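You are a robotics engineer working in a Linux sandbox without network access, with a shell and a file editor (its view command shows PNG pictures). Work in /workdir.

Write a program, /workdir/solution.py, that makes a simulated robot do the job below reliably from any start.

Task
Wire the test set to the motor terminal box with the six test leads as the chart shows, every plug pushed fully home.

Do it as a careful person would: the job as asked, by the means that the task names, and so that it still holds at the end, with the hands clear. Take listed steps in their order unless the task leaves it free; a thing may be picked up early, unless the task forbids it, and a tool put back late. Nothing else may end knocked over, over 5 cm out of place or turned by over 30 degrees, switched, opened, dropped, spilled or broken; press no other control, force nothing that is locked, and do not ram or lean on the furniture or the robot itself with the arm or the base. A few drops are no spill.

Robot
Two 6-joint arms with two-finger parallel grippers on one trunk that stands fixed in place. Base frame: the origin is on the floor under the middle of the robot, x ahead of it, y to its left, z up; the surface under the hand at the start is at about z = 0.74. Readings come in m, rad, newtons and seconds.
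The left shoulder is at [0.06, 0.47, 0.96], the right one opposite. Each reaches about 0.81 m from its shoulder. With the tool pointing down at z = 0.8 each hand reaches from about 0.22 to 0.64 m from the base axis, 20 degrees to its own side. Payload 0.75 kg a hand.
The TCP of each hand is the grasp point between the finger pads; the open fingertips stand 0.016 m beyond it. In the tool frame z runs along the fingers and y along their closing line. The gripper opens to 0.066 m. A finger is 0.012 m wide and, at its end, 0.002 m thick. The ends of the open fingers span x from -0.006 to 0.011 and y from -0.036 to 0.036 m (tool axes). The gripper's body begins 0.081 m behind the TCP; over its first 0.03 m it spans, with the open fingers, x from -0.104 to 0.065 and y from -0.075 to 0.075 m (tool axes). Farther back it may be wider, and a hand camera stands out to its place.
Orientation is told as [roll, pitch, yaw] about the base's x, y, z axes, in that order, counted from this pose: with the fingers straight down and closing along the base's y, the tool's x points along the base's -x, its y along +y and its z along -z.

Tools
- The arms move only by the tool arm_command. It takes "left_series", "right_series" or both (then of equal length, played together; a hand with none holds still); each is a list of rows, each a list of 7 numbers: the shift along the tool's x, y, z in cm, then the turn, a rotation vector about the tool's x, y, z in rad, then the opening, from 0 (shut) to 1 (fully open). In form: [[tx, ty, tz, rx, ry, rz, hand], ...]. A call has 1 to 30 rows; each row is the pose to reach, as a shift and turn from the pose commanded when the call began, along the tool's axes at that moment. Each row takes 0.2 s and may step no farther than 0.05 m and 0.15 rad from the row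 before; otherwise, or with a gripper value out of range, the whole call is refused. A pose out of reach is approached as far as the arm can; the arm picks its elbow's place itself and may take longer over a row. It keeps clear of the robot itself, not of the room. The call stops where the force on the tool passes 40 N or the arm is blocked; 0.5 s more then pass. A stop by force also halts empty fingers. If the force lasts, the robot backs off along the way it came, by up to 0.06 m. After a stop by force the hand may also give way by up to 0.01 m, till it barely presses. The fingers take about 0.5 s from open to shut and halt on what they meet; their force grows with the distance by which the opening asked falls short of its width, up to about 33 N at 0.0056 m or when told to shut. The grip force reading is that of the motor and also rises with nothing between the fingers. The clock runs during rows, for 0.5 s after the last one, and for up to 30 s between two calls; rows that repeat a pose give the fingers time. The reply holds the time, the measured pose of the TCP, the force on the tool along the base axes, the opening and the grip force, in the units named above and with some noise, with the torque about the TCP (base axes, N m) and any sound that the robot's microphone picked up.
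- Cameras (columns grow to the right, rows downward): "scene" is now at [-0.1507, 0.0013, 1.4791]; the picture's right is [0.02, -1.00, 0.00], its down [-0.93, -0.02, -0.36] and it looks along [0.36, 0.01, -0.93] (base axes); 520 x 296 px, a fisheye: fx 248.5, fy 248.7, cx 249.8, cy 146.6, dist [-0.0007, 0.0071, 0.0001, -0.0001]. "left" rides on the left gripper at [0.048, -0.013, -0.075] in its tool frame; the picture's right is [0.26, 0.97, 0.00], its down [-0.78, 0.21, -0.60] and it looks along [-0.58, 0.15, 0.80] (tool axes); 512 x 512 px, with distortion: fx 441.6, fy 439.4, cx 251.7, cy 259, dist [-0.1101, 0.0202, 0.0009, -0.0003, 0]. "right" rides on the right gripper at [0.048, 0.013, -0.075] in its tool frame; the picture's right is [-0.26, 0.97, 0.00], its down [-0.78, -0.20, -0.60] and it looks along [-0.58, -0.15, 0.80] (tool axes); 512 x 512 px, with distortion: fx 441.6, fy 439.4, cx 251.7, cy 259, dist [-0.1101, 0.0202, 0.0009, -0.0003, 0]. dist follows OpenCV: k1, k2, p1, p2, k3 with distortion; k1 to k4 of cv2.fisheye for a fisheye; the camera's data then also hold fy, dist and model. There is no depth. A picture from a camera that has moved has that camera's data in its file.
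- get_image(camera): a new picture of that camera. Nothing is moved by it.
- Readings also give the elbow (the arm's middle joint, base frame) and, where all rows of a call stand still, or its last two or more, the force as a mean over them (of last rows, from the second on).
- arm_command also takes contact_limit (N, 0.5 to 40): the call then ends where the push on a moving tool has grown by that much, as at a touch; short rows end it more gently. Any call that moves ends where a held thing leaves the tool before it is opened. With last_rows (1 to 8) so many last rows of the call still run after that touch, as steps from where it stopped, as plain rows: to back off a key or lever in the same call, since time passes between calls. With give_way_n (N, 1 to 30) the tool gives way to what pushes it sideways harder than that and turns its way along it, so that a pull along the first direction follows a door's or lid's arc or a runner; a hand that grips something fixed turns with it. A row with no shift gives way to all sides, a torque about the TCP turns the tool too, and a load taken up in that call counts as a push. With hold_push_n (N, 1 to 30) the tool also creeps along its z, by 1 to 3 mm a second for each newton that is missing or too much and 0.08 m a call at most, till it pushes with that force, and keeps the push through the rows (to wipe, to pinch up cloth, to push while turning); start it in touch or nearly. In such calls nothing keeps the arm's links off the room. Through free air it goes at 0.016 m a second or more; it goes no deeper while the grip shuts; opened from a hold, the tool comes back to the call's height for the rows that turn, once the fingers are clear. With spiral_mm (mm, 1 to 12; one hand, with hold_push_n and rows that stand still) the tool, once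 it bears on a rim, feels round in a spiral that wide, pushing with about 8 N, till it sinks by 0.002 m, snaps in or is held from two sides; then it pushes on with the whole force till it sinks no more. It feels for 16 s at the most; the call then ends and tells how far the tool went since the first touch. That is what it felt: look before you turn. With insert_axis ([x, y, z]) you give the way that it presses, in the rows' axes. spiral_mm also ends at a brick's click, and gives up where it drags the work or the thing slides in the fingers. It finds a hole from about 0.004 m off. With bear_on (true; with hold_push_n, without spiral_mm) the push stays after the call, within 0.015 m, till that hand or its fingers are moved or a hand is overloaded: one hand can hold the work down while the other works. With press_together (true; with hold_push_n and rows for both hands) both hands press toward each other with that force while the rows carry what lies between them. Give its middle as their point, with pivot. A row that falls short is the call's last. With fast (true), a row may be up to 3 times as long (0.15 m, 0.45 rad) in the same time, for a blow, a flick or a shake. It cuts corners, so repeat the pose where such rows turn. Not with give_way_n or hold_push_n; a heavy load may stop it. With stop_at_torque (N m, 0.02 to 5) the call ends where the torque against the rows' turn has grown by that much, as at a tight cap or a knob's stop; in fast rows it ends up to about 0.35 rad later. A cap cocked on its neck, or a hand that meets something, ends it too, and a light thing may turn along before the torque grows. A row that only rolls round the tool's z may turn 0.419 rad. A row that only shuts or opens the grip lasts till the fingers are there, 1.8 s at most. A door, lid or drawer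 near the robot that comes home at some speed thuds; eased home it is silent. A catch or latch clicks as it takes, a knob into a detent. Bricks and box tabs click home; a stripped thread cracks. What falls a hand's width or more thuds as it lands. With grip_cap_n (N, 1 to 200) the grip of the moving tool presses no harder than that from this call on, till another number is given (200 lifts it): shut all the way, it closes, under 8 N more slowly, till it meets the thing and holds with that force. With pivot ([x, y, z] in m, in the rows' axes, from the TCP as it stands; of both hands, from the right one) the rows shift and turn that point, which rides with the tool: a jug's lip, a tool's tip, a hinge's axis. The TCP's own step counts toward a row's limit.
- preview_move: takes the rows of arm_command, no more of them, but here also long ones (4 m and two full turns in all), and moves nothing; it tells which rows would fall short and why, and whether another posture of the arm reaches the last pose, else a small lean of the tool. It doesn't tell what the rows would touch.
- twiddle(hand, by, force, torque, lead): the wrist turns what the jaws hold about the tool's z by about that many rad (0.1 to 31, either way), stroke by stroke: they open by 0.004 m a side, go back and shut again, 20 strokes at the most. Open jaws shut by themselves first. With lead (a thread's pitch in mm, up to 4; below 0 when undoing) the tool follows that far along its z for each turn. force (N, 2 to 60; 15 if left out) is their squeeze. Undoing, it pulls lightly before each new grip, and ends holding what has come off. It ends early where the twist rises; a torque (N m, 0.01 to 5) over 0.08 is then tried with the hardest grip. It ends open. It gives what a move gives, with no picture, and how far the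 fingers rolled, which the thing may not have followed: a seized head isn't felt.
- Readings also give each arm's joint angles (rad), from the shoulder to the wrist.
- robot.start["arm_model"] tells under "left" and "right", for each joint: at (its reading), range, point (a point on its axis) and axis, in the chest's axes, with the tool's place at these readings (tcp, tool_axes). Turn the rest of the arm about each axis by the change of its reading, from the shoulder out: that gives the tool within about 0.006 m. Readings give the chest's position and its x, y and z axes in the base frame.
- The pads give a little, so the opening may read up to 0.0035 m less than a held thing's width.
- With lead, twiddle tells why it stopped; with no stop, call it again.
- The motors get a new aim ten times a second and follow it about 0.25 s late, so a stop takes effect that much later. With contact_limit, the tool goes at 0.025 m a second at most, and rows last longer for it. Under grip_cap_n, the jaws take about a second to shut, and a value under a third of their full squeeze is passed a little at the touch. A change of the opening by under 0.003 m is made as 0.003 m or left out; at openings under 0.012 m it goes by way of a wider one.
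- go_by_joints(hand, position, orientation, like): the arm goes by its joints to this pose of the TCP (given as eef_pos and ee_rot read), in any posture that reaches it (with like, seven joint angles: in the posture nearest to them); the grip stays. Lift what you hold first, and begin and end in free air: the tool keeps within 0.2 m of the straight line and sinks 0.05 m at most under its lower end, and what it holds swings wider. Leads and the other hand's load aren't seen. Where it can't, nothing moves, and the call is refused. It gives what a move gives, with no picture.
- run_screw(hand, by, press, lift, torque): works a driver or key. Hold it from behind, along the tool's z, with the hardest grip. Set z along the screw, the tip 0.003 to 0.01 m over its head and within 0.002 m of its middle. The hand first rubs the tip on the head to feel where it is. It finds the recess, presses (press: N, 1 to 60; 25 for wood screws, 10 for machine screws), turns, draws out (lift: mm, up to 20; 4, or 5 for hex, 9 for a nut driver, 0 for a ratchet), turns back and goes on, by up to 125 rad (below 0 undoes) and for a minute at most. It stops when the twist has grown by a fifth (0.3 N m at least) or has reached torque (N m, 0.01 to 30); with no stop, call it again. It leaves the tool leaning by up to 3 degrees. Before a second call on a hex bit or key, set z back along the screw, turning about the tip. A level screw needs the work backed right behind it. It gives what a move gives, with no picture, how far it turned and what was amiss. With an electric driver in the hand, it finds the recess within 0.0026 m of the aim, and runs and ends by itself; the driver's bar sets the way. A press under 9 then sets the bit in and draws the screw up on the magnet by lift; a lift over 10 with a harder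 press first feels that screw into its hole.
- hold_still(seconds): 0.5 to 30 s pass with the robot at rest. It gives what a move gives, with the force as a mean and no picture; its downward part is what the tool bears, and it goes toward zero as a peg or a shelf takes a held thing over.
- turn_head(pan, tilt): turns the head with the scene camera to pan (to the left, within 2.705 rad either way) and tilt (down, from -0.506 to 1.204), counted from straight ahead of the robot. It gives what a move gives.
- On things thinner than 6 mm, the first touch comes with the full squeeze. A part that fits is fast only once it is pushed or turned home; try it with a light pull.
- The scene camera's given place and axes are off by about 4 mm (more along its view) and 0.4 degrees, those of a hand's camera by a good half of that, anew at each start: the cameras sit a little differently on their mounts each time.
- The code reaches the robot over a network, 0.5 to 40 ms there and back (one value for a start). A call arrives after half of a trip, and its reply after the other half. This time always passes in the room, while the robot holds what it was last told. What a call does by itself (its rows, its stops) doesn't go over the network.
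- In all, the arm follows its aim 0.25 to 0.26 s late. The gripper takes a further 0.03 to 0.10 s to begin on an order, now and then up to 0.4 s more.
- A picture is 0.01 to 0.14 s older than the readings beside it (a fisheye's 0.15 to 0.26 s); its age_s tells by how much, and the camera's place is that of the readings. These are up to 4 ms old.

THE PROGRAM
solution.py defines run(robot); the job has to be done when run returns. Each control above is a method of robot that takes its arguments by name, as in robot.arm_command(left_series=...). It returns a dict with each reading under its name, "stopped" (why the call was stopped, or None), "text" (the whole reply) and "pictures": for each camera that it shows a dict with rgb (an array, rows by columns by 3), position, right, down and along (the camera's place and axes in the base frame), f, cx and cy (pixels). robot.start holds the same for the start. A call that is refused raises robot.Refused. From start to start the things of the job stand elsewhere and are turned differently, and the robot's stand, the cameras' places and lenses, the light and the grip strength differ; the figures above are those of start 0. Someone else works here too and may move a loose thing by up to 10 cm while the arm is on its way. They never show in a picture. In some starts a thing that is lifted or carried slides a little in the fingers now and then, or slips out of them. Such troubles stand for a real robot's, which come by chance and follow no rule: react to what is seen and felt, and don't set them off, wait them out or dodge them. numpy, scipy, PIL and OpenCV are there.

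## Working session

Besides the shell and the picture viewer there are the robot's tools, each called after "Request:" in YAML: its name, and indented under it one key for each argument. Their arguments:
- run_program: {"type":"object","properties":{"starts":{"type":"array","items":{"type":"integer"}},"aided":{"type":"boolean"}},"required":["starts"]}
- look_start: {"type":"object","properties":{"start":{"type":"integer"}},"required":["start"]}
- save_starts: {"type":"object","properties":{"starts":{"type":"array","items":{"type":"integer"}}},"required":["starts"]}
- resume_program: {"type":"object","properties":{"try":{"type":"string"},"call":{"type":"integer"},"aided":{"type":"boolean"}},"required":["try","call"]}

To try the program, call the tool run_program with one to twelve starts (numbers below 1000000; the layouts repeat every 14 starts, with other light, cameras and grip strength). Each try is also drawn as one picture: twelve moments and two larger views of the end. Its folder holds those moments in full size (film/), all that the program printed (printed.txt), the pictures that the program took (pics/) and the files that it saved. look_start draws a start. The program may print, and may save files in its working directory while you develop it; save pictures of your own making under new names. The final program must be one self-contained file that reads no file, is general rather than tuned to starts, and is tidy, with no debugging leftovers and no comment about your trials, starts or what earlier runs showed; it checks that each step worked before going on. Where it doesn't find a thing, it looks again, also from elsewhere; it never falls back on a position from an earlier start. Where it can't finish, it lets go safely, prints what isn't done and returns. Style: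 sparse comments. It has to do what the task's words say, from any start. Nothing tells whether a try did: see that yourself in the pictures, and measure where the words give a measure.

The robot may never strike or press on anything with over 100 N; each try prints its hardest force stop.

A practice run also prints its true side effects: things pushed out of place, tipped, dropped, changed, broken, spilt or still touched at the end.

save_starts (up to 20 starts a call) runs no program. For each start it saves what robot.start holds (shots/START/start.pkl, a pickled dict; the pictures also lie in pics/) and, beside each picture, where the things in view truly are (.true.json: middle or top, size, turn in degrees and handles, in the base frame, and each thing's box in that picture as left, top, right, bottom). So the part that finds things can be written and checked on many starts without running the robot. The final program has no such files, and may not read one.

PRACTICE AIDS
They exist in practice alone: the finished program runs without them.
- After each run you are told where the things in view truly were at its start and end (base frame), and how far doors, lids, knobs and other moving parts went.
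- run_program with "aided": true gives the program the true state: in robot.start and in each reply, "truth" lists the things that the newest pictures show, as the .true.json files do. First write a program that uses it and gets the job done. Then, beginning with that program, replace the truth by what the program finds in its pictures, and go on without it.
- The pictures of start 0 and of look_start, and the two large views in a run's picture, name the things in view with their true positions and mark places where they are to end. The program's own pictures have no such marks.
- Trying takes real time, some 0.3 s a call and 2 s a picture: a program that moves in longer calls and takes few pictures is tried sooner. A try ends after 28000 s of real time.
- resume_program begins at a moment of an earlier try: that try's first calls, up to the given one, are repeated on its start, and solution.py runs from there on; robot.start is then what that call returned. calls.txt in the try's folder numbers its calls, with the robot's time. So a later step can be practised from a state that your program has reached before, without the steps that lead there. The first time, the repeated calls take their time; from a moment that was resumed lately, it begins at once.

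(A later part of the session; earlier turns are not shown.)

Request:
run_program:
  starts: [103,221,203,244,255,225,245,208,228,232,231,234]
  aided: false

```text
start 103: the program ran to its end; ended at 1098 s after 858 calls; force stops 0; side effects: none; picture: runs/028_start103/film.png
truly, at the start (base frame, m): blue test lead middle [0.345, 0.311, 0.743]; blue plug middle [0.482, 0.276, 0.746], turned -90.0 degrees; white test lead middle [0.359, 0.119, 0.743]; white plug middle [0.477, 0.188, 0.746], turned -74.0 degrees; white plug middle [0.496, 0.122, 0.746], turned -74.0 degrees; red test lead middle [0.323, -0.032, 0.743]; red plug middle [0.444, 0.041, 0.746], turned -73.0 degrees; red plug middle [0.464, -0.024, 0.746], turned -73.0 degrees; black test lead middle [0.313, -0.153, 0.743]; black plug middle [0.442, -0.1, 0.746], turned -84.0 degrees; black plug middle [0.445, -0.165, 0.747], turned -81.0 degrees; yellow test lead middle [0.352, -0.201, 0.743]; yellow plug middle [0.492, -0.21, 0.746], turned -106.0 degrees; yellow plug middle [0.473, -0.273, 0.746], turned -114.0 degrees; green test lead middle [0.332, -0.355, 0.743]; green plug middle [0.468, -0.338, 0.746], turned -97.0 degrees
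truly, at the end (base frame, m): blue test lead middle [0.42, -0.05, 0.767]; blue plug middle [0.527, 0.104, 0.795], turned -90.0 degrees; blue plug middle [0.527, -0.204, 0.795], turned -90.0 degrees; white test lead middle [0.426, -0.13, 0.767]; white plug middle [0.527, 0.028, 0.795], turned -90.0 degrees; red test lead middle [0.42, 0.026, 0.765]; black test lead middle [0.443, -0.081, 0.769]; black plug middle [0.527, -0.01, 0.795], turned -90.0 degrees; black plug middle [0.527, -0.242, 0.795], turned -91.0 degrees; yellow test lead middle [0.443, 0.034, 0.771]; yellow plug middle [0.527, -0.09, 0.795], turned -90.0 degrees; green test lead middle [0.409, -0.053, 0.766]; green plug middle [0.526, 0.066, 0.795], turned -89.0 degrees; green plug middle [0.527, -0.166, 0.795], turned -90.0 degrees

start 221: the program ran to its end; ended at 1057 s after 838 calls; force stops 0; side effects: none; picture: runs/028_start221/film.png
truly, at the start (base frame, m): blue test lead middle [0.284, 0.259, 0.743]; blue plug middle [0.416, 0.311, 0.746], turned -83.0 degrees; blue plug middle [0.424, 0.243, 0.746], turned -83.0 degrees; white test lead middle [0.477, 0.355, 0.743]; white plug middle [0.604, 0.303, 0.746], turned -126.0 degrees; white plug middle [0.563, 0.249, 0.746], turned -126.0 degrees; red test lead middle [0.311, 0.003, 0.743]; red plug middle [0.441, 0.062, 0.746], turned -80.0 degrees; red plug middle [0.45, -0.004, 0.746], turned -82.0 degrees; black test lead middle [0.317, -0.095, 0.745]; black plug middle [0.45, -0.112, 0.746], turned -115.0 degrees; black plug middle [0.415, -0.205, 0.746], turned -132.0 degrees; yellow test lead middle [0.349, -0.18, 0.743]; yellow plug middle [0.489, -0.161, 0.746], turned -103.0 degrees; yellow plug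 middle [0.48, -0.228, 0.746], turned -94.0 degrees; green test lead middle [0.428, -0.376, 0.743]
truly, at the end (base frame, m): blue test lead middle [0.42, -0.05, 0.766]; blue plug middle [0.527, 0.104, 0.795], turned -89.0 degrees; blue plug middle [0.526, -0.204, 0.795], turned -91.0 degrees; white test lead middle [0.445, -0.127, 0.791]; white plug middle [0.527, 0.028, 0.795], turned -90.0 degrees; red test lead middle [0.42, 0.023, 0.765]; black test lead middle [0.42, -0.103, 0.762]; black plug middle [0.527, -0.01, 0.795], turned -90.0 degrees; yellow test lead middle [0.424, -0.013, 0.774]; yellow plug middle [0.527, 0.142, 0.795], turned -90.0 degrees; yellow plug middle [0.527, -0.09, 0.795], turned -90.0 degrees; green test lead middle [0.408, -0.048, 0.769]; green plug middle [0.526, 0.066, 0.795], turned -90.0 degrees; green plug middle [0.527, -0.166, 0.795], turned -41.0 degrees

start 203: the program ran to its end; ended at 1301 s after 1002 calls; force stops 0; side effects: none; picture: runs/028_start203/film.png
truly, at the start (base frame, m): blue test lead middle [0.437, 0.295, 0.744]; blue plug middle [0.582, 0.286, 0.746], turned -71.0 degrees; white test lead middle [0.379, 0.271, 0.743]; white plug middle [0.512, 0.239, 0.746], turned -118.0 degrees; white plug middle [0.48, 0.178, 0.746], turned -118.0 degrees; red test lead middle [0.352, -0.011, 0.742]; red plug middle [0.464, 0.046, 0.746], turned -60.0 degrees; red plug middle [0.498, -0.013, 0.746], turned -60.0 degrees; black test lead middle [0.285, -0.136, 0.745]; black plug middle [0.408, -0.075, 0.746], turned -78.0 degrees; black plug middle [0.422, -0.141, 0.746], turned -79.0 degrees; yellow test lead middle [0.275, -0.196, 0.743]; yellow plug middle [0.411, -0.23,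 0.746], turned -113.0 degrees; yellow plug middle [0.38, -0.292, 0.746], turned -119.0 degrees; green test lead middle [0.446, -0.43, 0.743]; green plug middle [0.566, -0.495, 0.746], turned -104.0 degrees
truly, at the end (base frame, m): blue test lead middle [0.418, -0.046, 0.773]; blue plug middle [0.527, 0.104, 0.795], turned -90.0 degrees; white test lead middle [0.425, -0.124, 0.77]; white plug middle [0.527, 0.028, 0.795], turned -90.0 degrees; red test lead middle [0.42, 0.032, 0.767]; black test lead middle [0.358, -0.033, 0.753]; black plug middle [0.527, -0.01, 0.795], turned -90.0 degrees; yellow test lead middle [0.403, 0.026, 0.768]; yellow plug middle [0.527, -0.09, 0.795], turned -90.0 degrees; green test lead middle [0.407, -0.05, 0.771]; green plug middle [0.527, 0.066, 0.795], turned -90.0 degrees; green plug middle [0.527, -0.166, 0.795], turned -90.0 degrees
Not done: the black lead is not fully home at both ends.

start 244: the program ran to its end; ended at 1050 s after 810 calls; force stops 0; side effects: none; picture: runs/028_start244/film.png
truly, at the start (base frame, m): blue test lead middle [0.345, 0.373, 0.743]; blue plug middle [0.471, 0.311, 0.746], turned -102.0 degrees; white test lead middle [0.329, 0.166, 0.743]; white plug middle [0.435, 0.25, 0.746], turned -64.0 degrees; white plug middle [0.465, 0.189, 0.746], turned -65.0 degrees; red test lead middle [0.357, 0.066, 0.743]; red plug middle [0.48, 0.137, 0.746], turned -75.0 degrees; red plug middle [0.498, 0.071, 0.746], turned -74.0 degrees; black test lead middle [0.302, 0.036, 0.744]; black plug middle [0.436, 0.008, 0.747], turned -110.0 degrees; black plug middle [0.406, -0.053, 0.746], turned -117.0 degrees; yellow test lead middle [0.294, -0.282, 0.743]; yellow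 plug middle [0.379, -0.169, 0.746], turned -51.0 degrees; yellow plug middle [0.422, -0.222, 0.746], turned -51.0 degrees; green test lead middle [0.402, -0.343, 0.743]; green plug middle [0.501, -0.247, 0.746], turned -60.0 degrees
truly, at the end (base frame, m): blue test lead middle [0.418, 0.0, 0.773]; blue plug middle [0.527, -0.154, 0.795], turned -90.0 degrees; white test lead middle [0.425, -0.075, 0.771]; white plug middle [0.527, 0.078, 0.795], turned -90.0 degrees; white plug middle [0.527, -0.23, 0.795], turned -90.0 degrees; red test lead middle [0.419, 0.077, 0.766]; red plug middle [0.527, -0.078, 0.795], turned -91.0 degrees; black test lead middle [0.44, -0.078, 0.774]; black plug middle [0.527, -0.192, 0.795], turned 90.0 degrees; yellow test lead middle [0.404, 0.074, 0.766]; yellow plug middle [0.527, -0.04, 0.795], turned -90.0 degrees; green test lead middle [0.409, -0.001, 0.767]; green plug middle [0.527, 0.116, 0.795], turned -90.0 degrees; green plug middle [0.527, -0.116, 0.795], turned -90.0 degrees

start 255: the program ran to its end; ended at 1020 s after 795 calls; force stops 0; side effects: none; picture: runs/028_start255/film.png
truly, at the start (base frame, m): blue test lead middle [0.412, 0.282, 0.743]; blue plug middle [0.548, 0.32, 0.746], turned -89.0 degrees; blue plug middle [0.55, 0.252, 0.746], turned -89.0 degrees; white test lead middle [0.347, 0.123, 0.743]; white plug middle [0.457, 0.199, 0.746], turned -73.0 degrees; white plug middle [0.484, 0.137, 0.746], turned -71.0 degrees; red test lead middle [0.342, 0.082, 0.744]; red plug middle [0.483, 0.093, 0.747], turned -93.0 degrees; red plug middle [0.471, 0.027, 0.746], turned -100.0 degrees; black test lead middle [0.311, -0.066, 0.743]; black plug middle [0.442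, -0.104, 0.746], turned -120.0 degrees; black plug middle [0.408, -0.163, 0.746], turned -121.0 degrees; yellow test lead middle [0.361, -0.151, 0.743]; yellow plug middle [0.497, -0.19, 0.746], turned -120.0 degrees; yellow plug middle [0.463, -0.249, 0.746], turned -120.0 degrees; green test lead middle [0.298, -0.445, 0.743]
truly, at the end (base frame, m): blue test lead middle [0.419, -0.05, 0.768]; blue plug middle [0.527, 0.104, 0.795], turned -90.0 degrees; blue plug middle [0.527, -0.204, 0.795], turned -90.0 degrees; white test lead middle [0.427, -0.119, 0.769]; white plug middle [0.527, 0.028, 0.795], turned -90.0 degrees; red test lead middle [0.423, 0.034, 0.765]; black test lead middle [0.418, -0.109, 0.761]; black plug middle [0.527, -0.01, 0.795], turned -90.0 degrees; black plug middle [0.527, -0.242, 0.795], turned -90.0 degrees; yellow test lead middle [0.439, -0.011, 0.776]; yellow plug middle [0.527, -0.09, 0.795], turned -90.0 degrees; green test lead middle [0.409, -0.051, 0.767]; green plug middle [0.527, 0.066, 0.795], turned -90.0 degrees; green plug middle [0.527, -0.166, 0.795], turned -90.0 degrees

start 225: the program ran to its end; ended at 1074 s after 828 calls; force stops 0; side effects: none; picture: runs/028_start225/film.png
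truly, at the start (base frame, m): blue test lead middle [0.357, 0.414, 0.743]; blue plug middle [0.495, 0.383, 0.746], turned -116.0 degrees; blue plug middle [0.464, 0.322, 0.746], turned -117.0 degrees; white test lead middle [0.302, 0.255, 0.743]; white plug middle [0.438, 0.27, 0.746], turned -98.0 degrees; white plug middle [0.428, 0.202, 0.746], turned -98.0 degrees; red test lead middle [0.3, 0.006, 0.743]; red plug middle [0.411, 0.094, 0.746], turned -65.0 degrees; red plug middle [0.439, 0.032, 0.746], turned -66.0 degrees; black test lead middle [0.355, -0.119, 0.743]; black plug middle [0.479, -0.058, 0.746], turned -79.0 degrees; black plug middle [0.49, -0.125, 0.746], turned -75.0 degrees; yellow test lead middle [0.307, -0.173, 0.744]; yellow plug middle [0.44, -0.196, 0.747], turned -107.0 degrees; yellow plug middle [0.421, -0.266, 0.746], turned -118.0 degrees; green test lead middle [0.443, -0.352, 0.743]
truly, at the end (base frame, m): blue test lead middle [0.418, 0.0, 0.772]; white test lead middle [0.424, -0.075, 0.772]; white plug middle [0.526, 0.078, 0.795], turned -90.0 degrees; red test lead middle [0.42, 0.077, 0.766]; red plug middle [0.527, -0.078, 0.795], turned -91.0 degrees; black test lead middle [0.409, -0.074, 0.764]; black plug middle [0.527, -0.192, 0.795], turned -90.0 degrees; yellow test lead middle [0.404, 0.074, 0.766]; yellow plug middle [0.527, -0.04, 0.795], turned -90.0 degrees; green test lead middle [0.408, -0.005, 0.771]; green plug middle [0.527, -0.116, 0.795], turned -90.0 degrees

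start 245: the program ran to its end; ended at 1138 s after 908 calls; force stops 1, the hardest at 46 N; side effects: none; picture: runs/028_start245/film.png
truly, at the start (base frame, m): blue test lead middle [0.437, 0.295, 0.744]; blue plug middle [0.56, 0.351, 0.746], turned -71.0 degrees; blue plug middle [0.582, 0.286, 0.746], turned -71.0 degrees; white test lead middle [0.379, 0.271, 0.743]; white plug middle [0.512, 0.239, 0.746], turned -118.0 degrees; white plug middle [0.48, 0.178, 0.746], turned -118.0 degrees; red test lead middle [0.352, -0.011, 0.742]; red plug middle [0.464, 0.046, 0.746], turned -60.0 degrees; red plug middle [0.498, -0.013, 0.746], turned -60.0 degrees; black test lead middle [0.285, -0.136, 0.745]; black plug middle [0.408, -0.075, 0.746], turned -78.0 degrees; black plug middle [0.422, -0.141, 0.746], turned -79.0 degrees; yellow test lead middle [0.275, -0.196, 0.743]; yellow plug middle [0.411, -0.23, 0.746], turned -113.0 degrees; yellow plug middle [0.38, -0.292, 0.746], turned -119.0 degrees; green test lead middle [0.446, -0.43, 0.743]
truly, at the end (base frame, m): blue test lead middle [0.418, -0.045, 0.774]; blue plug middle [0.526, 0.104, 0.795], turned -90.0 degrees; blue plug middle [0.527, -0.204, 0.795], turned -90.0 degrees; white test lead middle [0.423, -0.125, 0.772]; white plug middle [0.527, 0.028, 0.795], turned -89.0 degrees; red test lead middle [0.421, 0.031, 0.766]; black test lead middle [0.41, -0.125, 0.764]; black plug middle [0.527, -0.01, 0.795], turned -90.0 degrees; yellow test lead middle [0.404, 0.025, 0.766]; yellow plug middle [0.527, -0.09, 0.795], turned -90.0 degrees; green test lead middle [0.408, -0.04, 0.779]; green plug middle [0.527, 0.066, 0.795], turned -89.0 degrees; green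 plug middle [0.527, -0.166, 0.795], turned -90.0 degrees

start 208: the program ran to its end; ended at 1129 s after 899 calls; force stops 0; side effects: none; picture: runs/028_start208/film.png
truly, at the start (base frame, m): blue test lead middle [0.385, 0.406, 0.743]; blue plug middle [0.521, 0.366, 0.746], turned -121.0 degrees; blue plug middle [0.486, 0.307, 0.746], turned -121.0 degrees; white test lead middle [0.303, 0.147, 0.743]; white plug middle [0.396, 0.248, 0.746], turned -57.0 degrees; white plug middle [0.433, 0.191, 0.746], turned -57.0 degrees; red test lead middle [0.337, 0.006, 0.743]; red plug middle [0.463, 0.069, 0.746], turned -77.0 degrees; red plug middle [0.478, 0.003, 0.746], turned -77.0 degrees; black test lead middle [0.348, -0.154, 0.743]; black plug middle [0.456, -0.07, 0.746], turned -66.0 degrees; black plug middle [0.482, -0.133, 0.746], turned -67.0 degrees; yellow test lead middle [0.289, -0.258, 0.743]; yellow plug middle [0.415, -0.215, 0.746], turned -84.0 degrees; yellow plug middle [0.436, -0.273, 0.746], turned -85.0 degrees; green test lead middle [0.39, -0.43, 0.743]
truly, at the end (base frame, m): blue test lead middle [0.417, 0.001, 0.771]; white test lead middle [0.424, -0.076, 0.771]; white plug middle [0.527, 0.078, 0.795], turned -90.0 degrees; white plug middle [0.527, -0.23, 0.795], turned -90.0 degrees; red test lead middle [0.419, 0.077, 0.765]; red plug middle [0.527, -0.078, 0.795], turned -91.0 degrees; black test lead middle [0.417, -0.077, 0.759]; black plug middle [0.527, 0.04, 0.795], turned -90.0 degrees; black plug middle [0.527, -0.192, 0.795], turned -90.0 degrees; yellow test lead middle [0.404, 0.074, 0.766]; yellow plug middle [0.527, -0.04, 0.795], turned -90.0 degrees; green test lead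 middle [0.408, -0.005, 0.769]; green plug middle [0.527, 0.116, 0.795], turned -90.0 degrees; green plug middle [0.527, -0.116, 0.795], turned -90.0 degrees

start 228: the program ran to its end; ended at 1180 s after 890 calls; force stops 0; side effects: none; picture: runs/028_start228/film.png
truly, at the start (base frame, m): blue test lead middle [0.374, 0.438, 0.743]; blue plug middle [0.503, 0.495, 0.746], turned -80.0 degrees; blue plug middle [0.515, 0.427, 0.746], turned -80.0 degrees; white test lead middle [0.459, 0.386, 0.743]; white plug middle [0.584, 0.433, 0.746], turned -125.0 degrees; white plug middle [0.546, 0.377, 0.746], turned -125.0 degrees; red test lead middle [0.351, 0.292, 0.743]; red plug middle [0.484, 0.243, 0.746], turned -124.0 degrees; red plug middle [0.446, 0.187, 0.746], turned -124.0 degrees; black test lead middle [0.328, -0.047, 0.743]; black plug middle [0.426, 0.049, 0.746], turned -59.0 degrees; black plug middle [0.46, -0.01, 0.746], turned -59.0 degrees; yellow test lead middle [0.271, -0.146, 0.743]; yellow plug middle [0.364, -0.04, 0.746], turned -55.0 degrees; yellow plug middle [0.403, -0.095, 0.746], turned -55.0 degrees; green test lead middle [0.257, -0.272, 0.743]
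truly, at the end (base frame, m): blue test lead middle [0.418, 0.1, 0.772]; blue plug middle [0.527, -0.054, 0.795], turned -91.0 degrees; white test lead middle [0.447, 0.012, 0.777]; white plug middle [0.526, -0.13, 0.795], turned -90.0 degrees; red test lead middle [0.419, 0.174, 0.768]; red plug middle [0.527, 0.022, 0.795], turned -90.0 degrees; black test lead middle [0.422, 0.047, 0.762]; black plug middle [0.527, 0.14, 0.795], turned -90.0 degrees; black plug middle [0.527, -0.092, 0.795], turned -90.0 degrees; yellow test lead middle [0.411, 0.165, 0.763]; yellow plug middle [0.527, 0.06, 0.795], turned -90.0 degrees; green test lead middle [0.409, 0.099, 0.765]; green plug middle [0.527, -0.016, 0.795], turned -90.0 degrees

start 232: the program ran to its end; ended at 895 s after 720 calls; force stops 0; side effects: none; picture: runs/028_start232/film.png
truly, at the start (base frame, m): blue test lead middle [0.327, 0.303, 0.743]; blue plug middle [0.466, 0.274, 0.746], turned -88.0 degrees; white test lead middle [0.314, 0.045, 0.743]; white plug middle [0.446, 0.083, 0.746], turned -88.0 degrees; white plug middle [0.448, 0.015, 0.746], turned -88.0 degrees; red test lead middle [0.346, 0.01, 0.743]; red plug middle [0.482, 0.049, 0.746], turned -89.0 degrees; black test lead middle [0.31, -0.113, 0.743]; black plug middle [0.445, -0.095, 0.746], turned -97.0 degrees; black plug middle [0.437, -0.162, 0.746], turned -97.0 degrees; yellow test lead middle [0.263, -0.321, 0.743]; yellow plug middle [0.361, -0.221, 0.746], turned -58.0 degrees; yellow plug middle [0.389, -0.266, 0.746], turned -51.0 degrees; green test lead middle [0.381, -0.379, 0.743]
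truly, at the end (base frame, m): blue test lead middle [0.417, -0.05, 0.773]; blue plug middle [0.527, 0.104, 0.795], turned -90.0 degrees; blue plug middle [0.527, -0.204, 0.795], turned -90.0 degrees; white test lead middle [0.424, -0.125, 0.773]; white plug middle [0.527, 0.028, 0.795], turned -90.0 degrees; red test lead middle [0.419, 0.028, 0.766]; black test lead middle [0.409, -0.125, 0.765]; black plug middle [0.527, -0.01, 0.795], turned -90.0 degrees; yellow test lead middle [0.404, 0.025, 0.767]; yellow plug middle [0.527, -0.09, 0.795], turned -90.0 degrees; green test lead middle [0.407, -0.052, 0.771]; green plug middle [0.526, 0.066, 0.795], turned -90.0 degrees; green plug middle [0.527, -0.166, 0.795], turned -90.0 degrees

start 231: the program ran to its end; ended at 1088 s after 848 calls; force stops 0; side effects: none; picture: runs/028_start231/film.png
truly, at the start (base frame, m): blue test lead middle [0.437, 0.295, 0.744]; blue plug middle [0.56, 0.351, 0.746], turned -71.0 degrees; blue plug middle [0.582, 0.286, 0.746], turned -71.0 degrees; white test lead middle [0.379, 0.271, 0.743]; white plug middle [0.512, 0.239, 0.746], turned -118.0 degrees; white plug middle [0.48, 0.178, 0.746], turned -118.0 degrees; red test lead middle [0.352, -0.011, 0.742]; red plug middle [0.464, 0.046, 0.746], turned -60.0 degrees; black test lead middle [0.285, -0.136, 0.745]; black plug middle [0.408, -0.075, 0.746], turned -78.0 degrees; black plug middle [0.422, -0.141, 0.746], turned -79.0 degrees; yellow test lead middle [0.275, -0.196, 0.743]; yellow plug middle [0.411, -0.23, 0.746], turned -113.0 degrees; yellow plug middle [0.38, -0.292, 0.746], turned -119.0 degrees; green test lead middle [0.446, -0.43, 0.743]; green plug middle [0.566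, -0.495, 0.746], turned -104.0 degrees
truly, at the end (base frame, m): blue test lead middle [0.418, -0.045, 0.774]; blue plug middle [0.527, 0.104, 0.795], turned -90.0 degrees; blue plug middle [0.527, -0.204, 0.795], turned -91.0 degrees; white test lead middle [0.424, -0.125, 0.774]; white plug middle [0.527, 0.028, 0.795], turned -90.0 degrees; red test lead middle [0.421, 0.031, 0.766]; red plug middle [0.527, -0.128, 0.795], turned -90.0 degrees; black test lead middle [0.41, -0.124, 0.765]; black plug middle [0.527, -0.01, 0.795], turned -90.0 degrees; yellow test lead middle [0.404, 0.025, 0.765]; yellow plug middle [0.527, -0.09, 0.795], turned -90.0 degrees; green test lead middle [0.408, -0.039, 0.782]; green plug middle [0.527, 0.066, 0.795], turned -89.0 degrees; green plug middle [0.527, -0.166, 0.795], turned -91.0 degrees

start 234: the program ran to its end; ended at 1214 s after 925 calls; force stops 0; side effects: none; picture: runs/028_start234/film.png
truly, at the start (base frame, m): blue test lead middle [0.459, 0.425, 0.743]; blue plug middle [0.599, 0.444, 0.746], turned -69.0 degrees; white test lead middle [0.345, 0.288, 0.743]; white plug middle [0.48, 0.308, 0.746], turned -96.0 degrees; white plug middle [0.473, 0.241, 0.746], turned -96.0 degrees; red test lead middle [0.36, 0.155, 0.743]; red plug middle [0.499, 0.181, 0.746], turned -93.0 degrees; red plug middle [0.495, 0.113, 0.746], turned -93.0 degrees; black test lead middle [0.358, 0.013, 0.743]; black plug middle [0.495, 0.018, 0.746], turned -102.0 degrees; black plug middle [0.481, -0.049, 0.746], turned -104.0 degrees; yellow test lead middle [0.36, -0.095, 0.743]; yellow plug middle [0.495, -0.136, 0.746], turned -121.0 degrees; yellow plug middle [0.46, -0.194,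 0.746], turned -121.0 degrees; green test lead middle [0.369, -0.388, 0.743]
truly, at the end (base frame, m): blue test lead middle [0.424, 0.046, 0.785]; blue plug middle [0.527, -0.104, 0.795], turned -9.0 degrees; white test lead middle [0.427, -0.015, 0.773]; white plug middle [0.527, 0.128, 0.795], turned -90.0 degrees; white plug middle [0.527, -0.18, 0.795], turned -91.0 degrees; red test lead middle [0.422, 0.129, 0.763]; red plug middle [0.527, -0.028, 0.795], turned -90.0 degrees; black test lead middle [0.41, -0.024, 0.763]; black plug middle [0.527, 0.09, 0.795], turned -90.0 degrees; yellow test lead middle [0.426, 0.085, 0.77]; yellow plug middle [0.527, 0.01, 0.795], turned -90.0 degrees; green test lead middle [0.409, 0.047, 0.766]; green plug middle [0.527, -0.066, 0.795], turned -90.0 degrees
```

```bash
cd /workdir && python dev/ov.py 028 2>&1 | cut -c1-260 | head -60; grep -n "==\|!!" runs/028_start203/log.txt | cut -c1-150 | head -90
```

```text
103 : whiL blaR REDl =18.4 REDr =18.0 yelR yelR BLAr =15.8 BLAr =17.7 yelR whiL WHIl =16.8 WHIr =18.4 yelR <452 fingers did not close on yellow plug alone> yelR YELr =17.5 YELl <557 another cable came up with yellow plug> YELl =16.7 bluL BLUl =18.1 BLUr =18.3 

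203 : whiL REDl =16.5 REDr =17.3 yelR BLAr ~14.7 =17.5 <287 a black plug was not found> whiL whiL WHIl =16.3 WHIr =17.9 yelR YELr =17.9 YELl =17.8 bluL bluL BLUl =17.2 bluL BLUr =17.7 greR greR greR greR GREr =16.9 greR GREl =17.4 c16.2/16.6/16.2 c17.1 c17. c1

208 : BLAr =17.5 BLAr =17.2 whiL REDl =16.6 redL <231 fingers did not close on red plug alone> redL REDr <267 red plug sits askew in fingers> REDl =17.2 whiL WHIl =17.1 WHIr =17.4 yelR YELr =17.8 YELl =17.6 bluL bluL BLUl =16.0 bluL BLUr =16.8 greR greR greR G

221 : yelR blaR REDl =17.7 REDr =17.9 yelR BLAr =17.2 BLAr =16.9 yelR YELr =16.7 yelR YELl =18.5 bluL BLUl =17.0 BLUr ~13.9 =17.4 whiL whiL WHIl =16.2 WHIr =17.8 greR greR GREr =16.9 GREr STOP@789 =16.0 c17.2 c17.1 c17.2 c15.9/16.1/16. c14.5/16.1/16.7 c17.6 c1

225 : whiL blaR REDl =17.4 redL REDr =17.1 yelR BLAl =16.9 BLAr =16.0 whiL WHIl =15.8 WHIr =16.9 yelR YELr =16.8 YELl =17.4 bluL BLUl =17.5 bluL BLUr =17.1 greR greR GREr =17.7 greR GREl =16.2 c17.1 c17.1 c17. c16.2/16.1/16.3 c15.7/15.5/15.8 c16.6 c16.6 c17.1 

228 : yelR BLAl =15.4 =16.9 BLAr =17.6 YELr STOP@205 =17.8 YELl =17.6 REDl =17.5 REDl =17.3 greR GREr =17.2 GREl =16.1 whiL whiL WHIl <507 white plug sits askew in fingers> whiL WHIl =17.2 whiL WHIr <631 white plug is not where it was> WHIr <643 fingers did no

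231 : whiL REDl =17.5 REDr =17.5 yelR BLAr =16.9 BLAr =17.4 yelR YELr =17.4 YELl =18.1 whiL whiL WHIl =17.1 WHIr =17.7 bluL bluL BLUl =17.4 bluL BLUr =17.4 greR greR greR greR GREr =17.5 GREr =17.5 c17. c17.2 c16.6 c17.7 c13.6/16.6/16.9 c17.3 c17.1 c17.2 c17.4

232 : blaR REDl =16.7 REDr =18.0 BLAr =16.5 BLAr =17.4 WHIl =16.9 WHIr =16.5 yelR YELr =17.9 YELl =17.6 bluL BLUl =16.8 BLUr <501 blue plug sits askew in fingers> BLUr =17.2 greR GREr =17.5 greR GREl STOP@673 =16.2 c16.4 c17.1 c16.4 c16.1/16.2/16.1 c15.5/17.5/

234 : redL yelR BLAl =16.3 BLAr =17.3 whiL REDl =17.5 REDl =16.8 whiL yelR YELr =16.7 YELl =16.8 whiL WHIl =16.6 whiL WHIr <520 white plug is not where it was> WHIr =18.6 greR greR GREr =17.8 greR GREl =16.9 bluL bluL bluL BLUl =17.5 bluL BLUr =17.6 c17.1 c16.

244 : redL BLAl =16.9 BLAr =17.3 REDl =17.4 redL REDr =16.9 whiL yelR YELr =17.8 YELl =16.6 greR whiL WHIl =16.7 WHIr =16.2 greR greR GREr =17.5 GREl =17.4 bluL BLUl =16.6 bluL BLUr =17.4 c16.8 c16./15.9/16. c16.6 c17.4 c16.6 c17.1 c17.7 c17.2 c17.4 c17.3 c17.

245 : whiL REDl =17.3 REDr =17.2 yelR BLAr =17.0 BLAr =17.4 whiL whiL WHIl =16.4 WHIr ~16.5 =18.5 yelR YELr =17.8 YELl =17.4 bluL bluL STOP@557 <557 left hand met something> bluL BLUl =16.2 bluL BLUr =17.5 greR greR greR greR GREr =17.1 GREr STOP@863 =17.6 c17

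255 : yelR BLAr =17.4 BLAr =17.8 REDl =16.0 redL REDr =17.8 whiL WHIl =17.1 WHIr =17.0 yelR YELr =18.0 YELl =17.3 bluL bluL BLUl =19.5 BLUr =17.9 greR greR GREr =17.8 greR GREl =17.2 c16.1/16.2/16.2 c17.1 c17.1 c17.2 c15.4/15.8/17.1 c17.3 c17.4 c17.4 c17.5 c17

52:[22] == chart None
57:[24] == chart None
63:[26] == chart {'red': [(0, 0), (1, 1)], 'yellow': [(0, 1), (1, 0)], 'blue': [(0, 2), (1, 3)], 'green': [(0, 3), (1, 2)], 'white': [(0, 4), (1, 5)],
165:[48] == lay white left [0.479 0.184] -29 to [0.41  0.169] 0 0.1338
197:[67] == direct red left [0.462 0.046] 30 (0, 0)
272:[102] == seated red (0, 0) True 0.01653
279:[106] == direct red right [ 0.498 -0.014] 1 (1, 1)
356:[143] == seated red (1, 1) True 0.0173
366:[149] == lay yellow right [ 0.406 -0.225] -22 to [ 0.33  -0.225] -20 0.1863
406:[170] == direct black right [ 0.403 -0.072] 14 (0, 5)
481:[205] == seated black (0, 5) False 0.01467
502:[218] == seated black (0, 5) True 0.01752
620:[287] !! setback a black plug was not found
632:[293] == lay white left [0.511 0.244] -28 to [0.41  0.214] 0 0.15
674:[314] == lay white left [0.4184 0.1693] -31 to [ 0.35  -0.035] -20 0.2281
709:[335] == direct white left [0.4224 0.2013] 14 (0, 4)
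781:[370] == seated white (0, 4) True 0.0163
788:[374] == direct white right [ 0.3567 -0.0364] -31 (1, 5)
873:[415] == seated white (1, 5) True 0.01792
883:[421] == lay yellow right [ 0.3354 -0.2259] -39 to [ 0.35   -0.0309] 20 0.2681
926:[442] == direct yellow right [ 0.3754 -0.2839] -30 (1, 0)
1002:[479] == seated yellow (1, 0) True 0.01792
1011:[483] == direct yellow left [ 0.3503 -0.0328] 22 (0, 1)
1088:[520] == seated yellow (0, 1) True 0.01776
1097:[526] == lay blue left [0.556 0.352] 21 to [0.45  0.382] 20 0.3193
1127:[547] == lay blue left [0.5778 0.2893] -2 to [0.45   0.0663] 20 1.013
1158:[568] == direct blue left [0.4558 0.3753] 60 (0, 2)
1234:[605] == seated blue (0, 2) True 0.01722
1243:[611] == lay blue left [0.4541 0.0655] 1 to [ 0.35  -0.035] -40 0.3233
1274:[630] == direct blue right [ 0.354 -0.036] -38 (1, 3)
1350:[667] == seated blue (1, 3) True 0.01766
1358:[673] == lay green right [ 0.563 -0.492] -15 to [ 0.41  -0.507] -20 0.2581
1390:[696] == lay green right [ 0.579 -0.424] -8 to [ 0.35   -0.2104] 20 0.9199
1423:[719] == lay green right [ 0.3524 -0.2093] 22 to [ 0.35   -0.2534] 20 1.066
1459:[742] == lay green right [ 0.3519 -0.2523] 21 to [ 0.35   -0.2084] 20 0.9303
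1493:[763] == direct green right [ 0.4209 -0.5064] -37 (1, 2)
1569:[800] == seated green (1, 2) True 0.01695
1578:[806] == lay green right [ 0.3506 -0.1861] 30 to [ 0.33  -0.025] 20 0.8116
1620:[825] == direct green left [ 0.3374 -0.026 ] 38 (0, 3)
1745:[864] == seated green (0, 3) True 0.01737
1757:[872] == check red (0, 0) [16.2 16.6 16.2]
1761:[874] == check yellow (0, 1) [17.1]
1765:[876] == check blue (0, 2) [17.]
1769:[878] == check green (0, 3) [17.3]
1779:[884] == check white (0, 4) [16.2 16.8 16.6]
1783:[886] == check black (0, 5) [17.4]
1789:[890] == check yellow (1, 0) [17.2]
1793:[892] == check red (1, 1) [17.3]
1797:[894] == check green (1, 2) [16.7]
1801:[896] == check blue (1, 3) [17.4]
1805:[898] == check white (1, 5) [16.9]
1806:[898] == home 11
1819:[902] !! setback the black plug is out of reach
1830:[909] == check red (0, 0) [16.1 16.5 16.1]
1834:[911] == check yellow (0, 1) [17.1]
1838:[913] == check blue (0, 2) [17.1]
1842:[915] == check green (0, 3) [17.4]
1846:[917] == check white (0, 4) [16.4]
1850:[919] == check black (0, 5) [17.5]
1856:[923] == check yellow (1, 0) [17.2]
1860:[925] == check red (1, 1) [17.3]
1864:[927] == check green (1, 2) [16.7]
1868:[929] == check blue (1, 3) [17.4]
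1872:[931] == check white (1, 5) [16.8]
1873:[931] == home 11
1879:[933] !! setback the black plug is out of reach
1891:[941] == check red (0, 0) [16.  16.5 16.1]
1895:[943] == check yellow (0, 1) [17.1]
1899:[945] == check blue (0, 2) [17.1]
1903:[947] == check green (0, 3) [17.3]
1907:[949] == check white (0, 4) [16.6]
1911:[951] == check black (0, 5) [17.2]
1917:[955] == check yellow (1, 0) [17.3]
1921:[957] == check red (1, 1) [17.3]
1925:[959] == check green (1, 2) [16.8]
1929:[961] == check blue (1, 3) [17.4]
1933:[963] == check white (1, 5) [16.9]
1934:[963] == home 11
1940:[965] !! setback the black plug is out of reach
1952:[973] == check red (0, 0) [16.  16.6 16.1]
1956:[975] == check yellow (0, 1) [17.1]
1960:[977] == check blue (0, 2) [17.1]
1964:[979] == check green (0, 3) [17.5]
1974:[985] == check white (0, 4) [15.8 18.1 16.5]
1978:[987] == check black (0, 5) [17.3]
1984:[991] == check yellow (1, 0) [17.1]
1988:[993] == check red (1, 1) [17.3]
1992:[995] == check green (1, 2) [16.7]
1996:[997] == check blue (1, 3) [17.4]
2000:[999] == check white (1, 5) [16.9]
```

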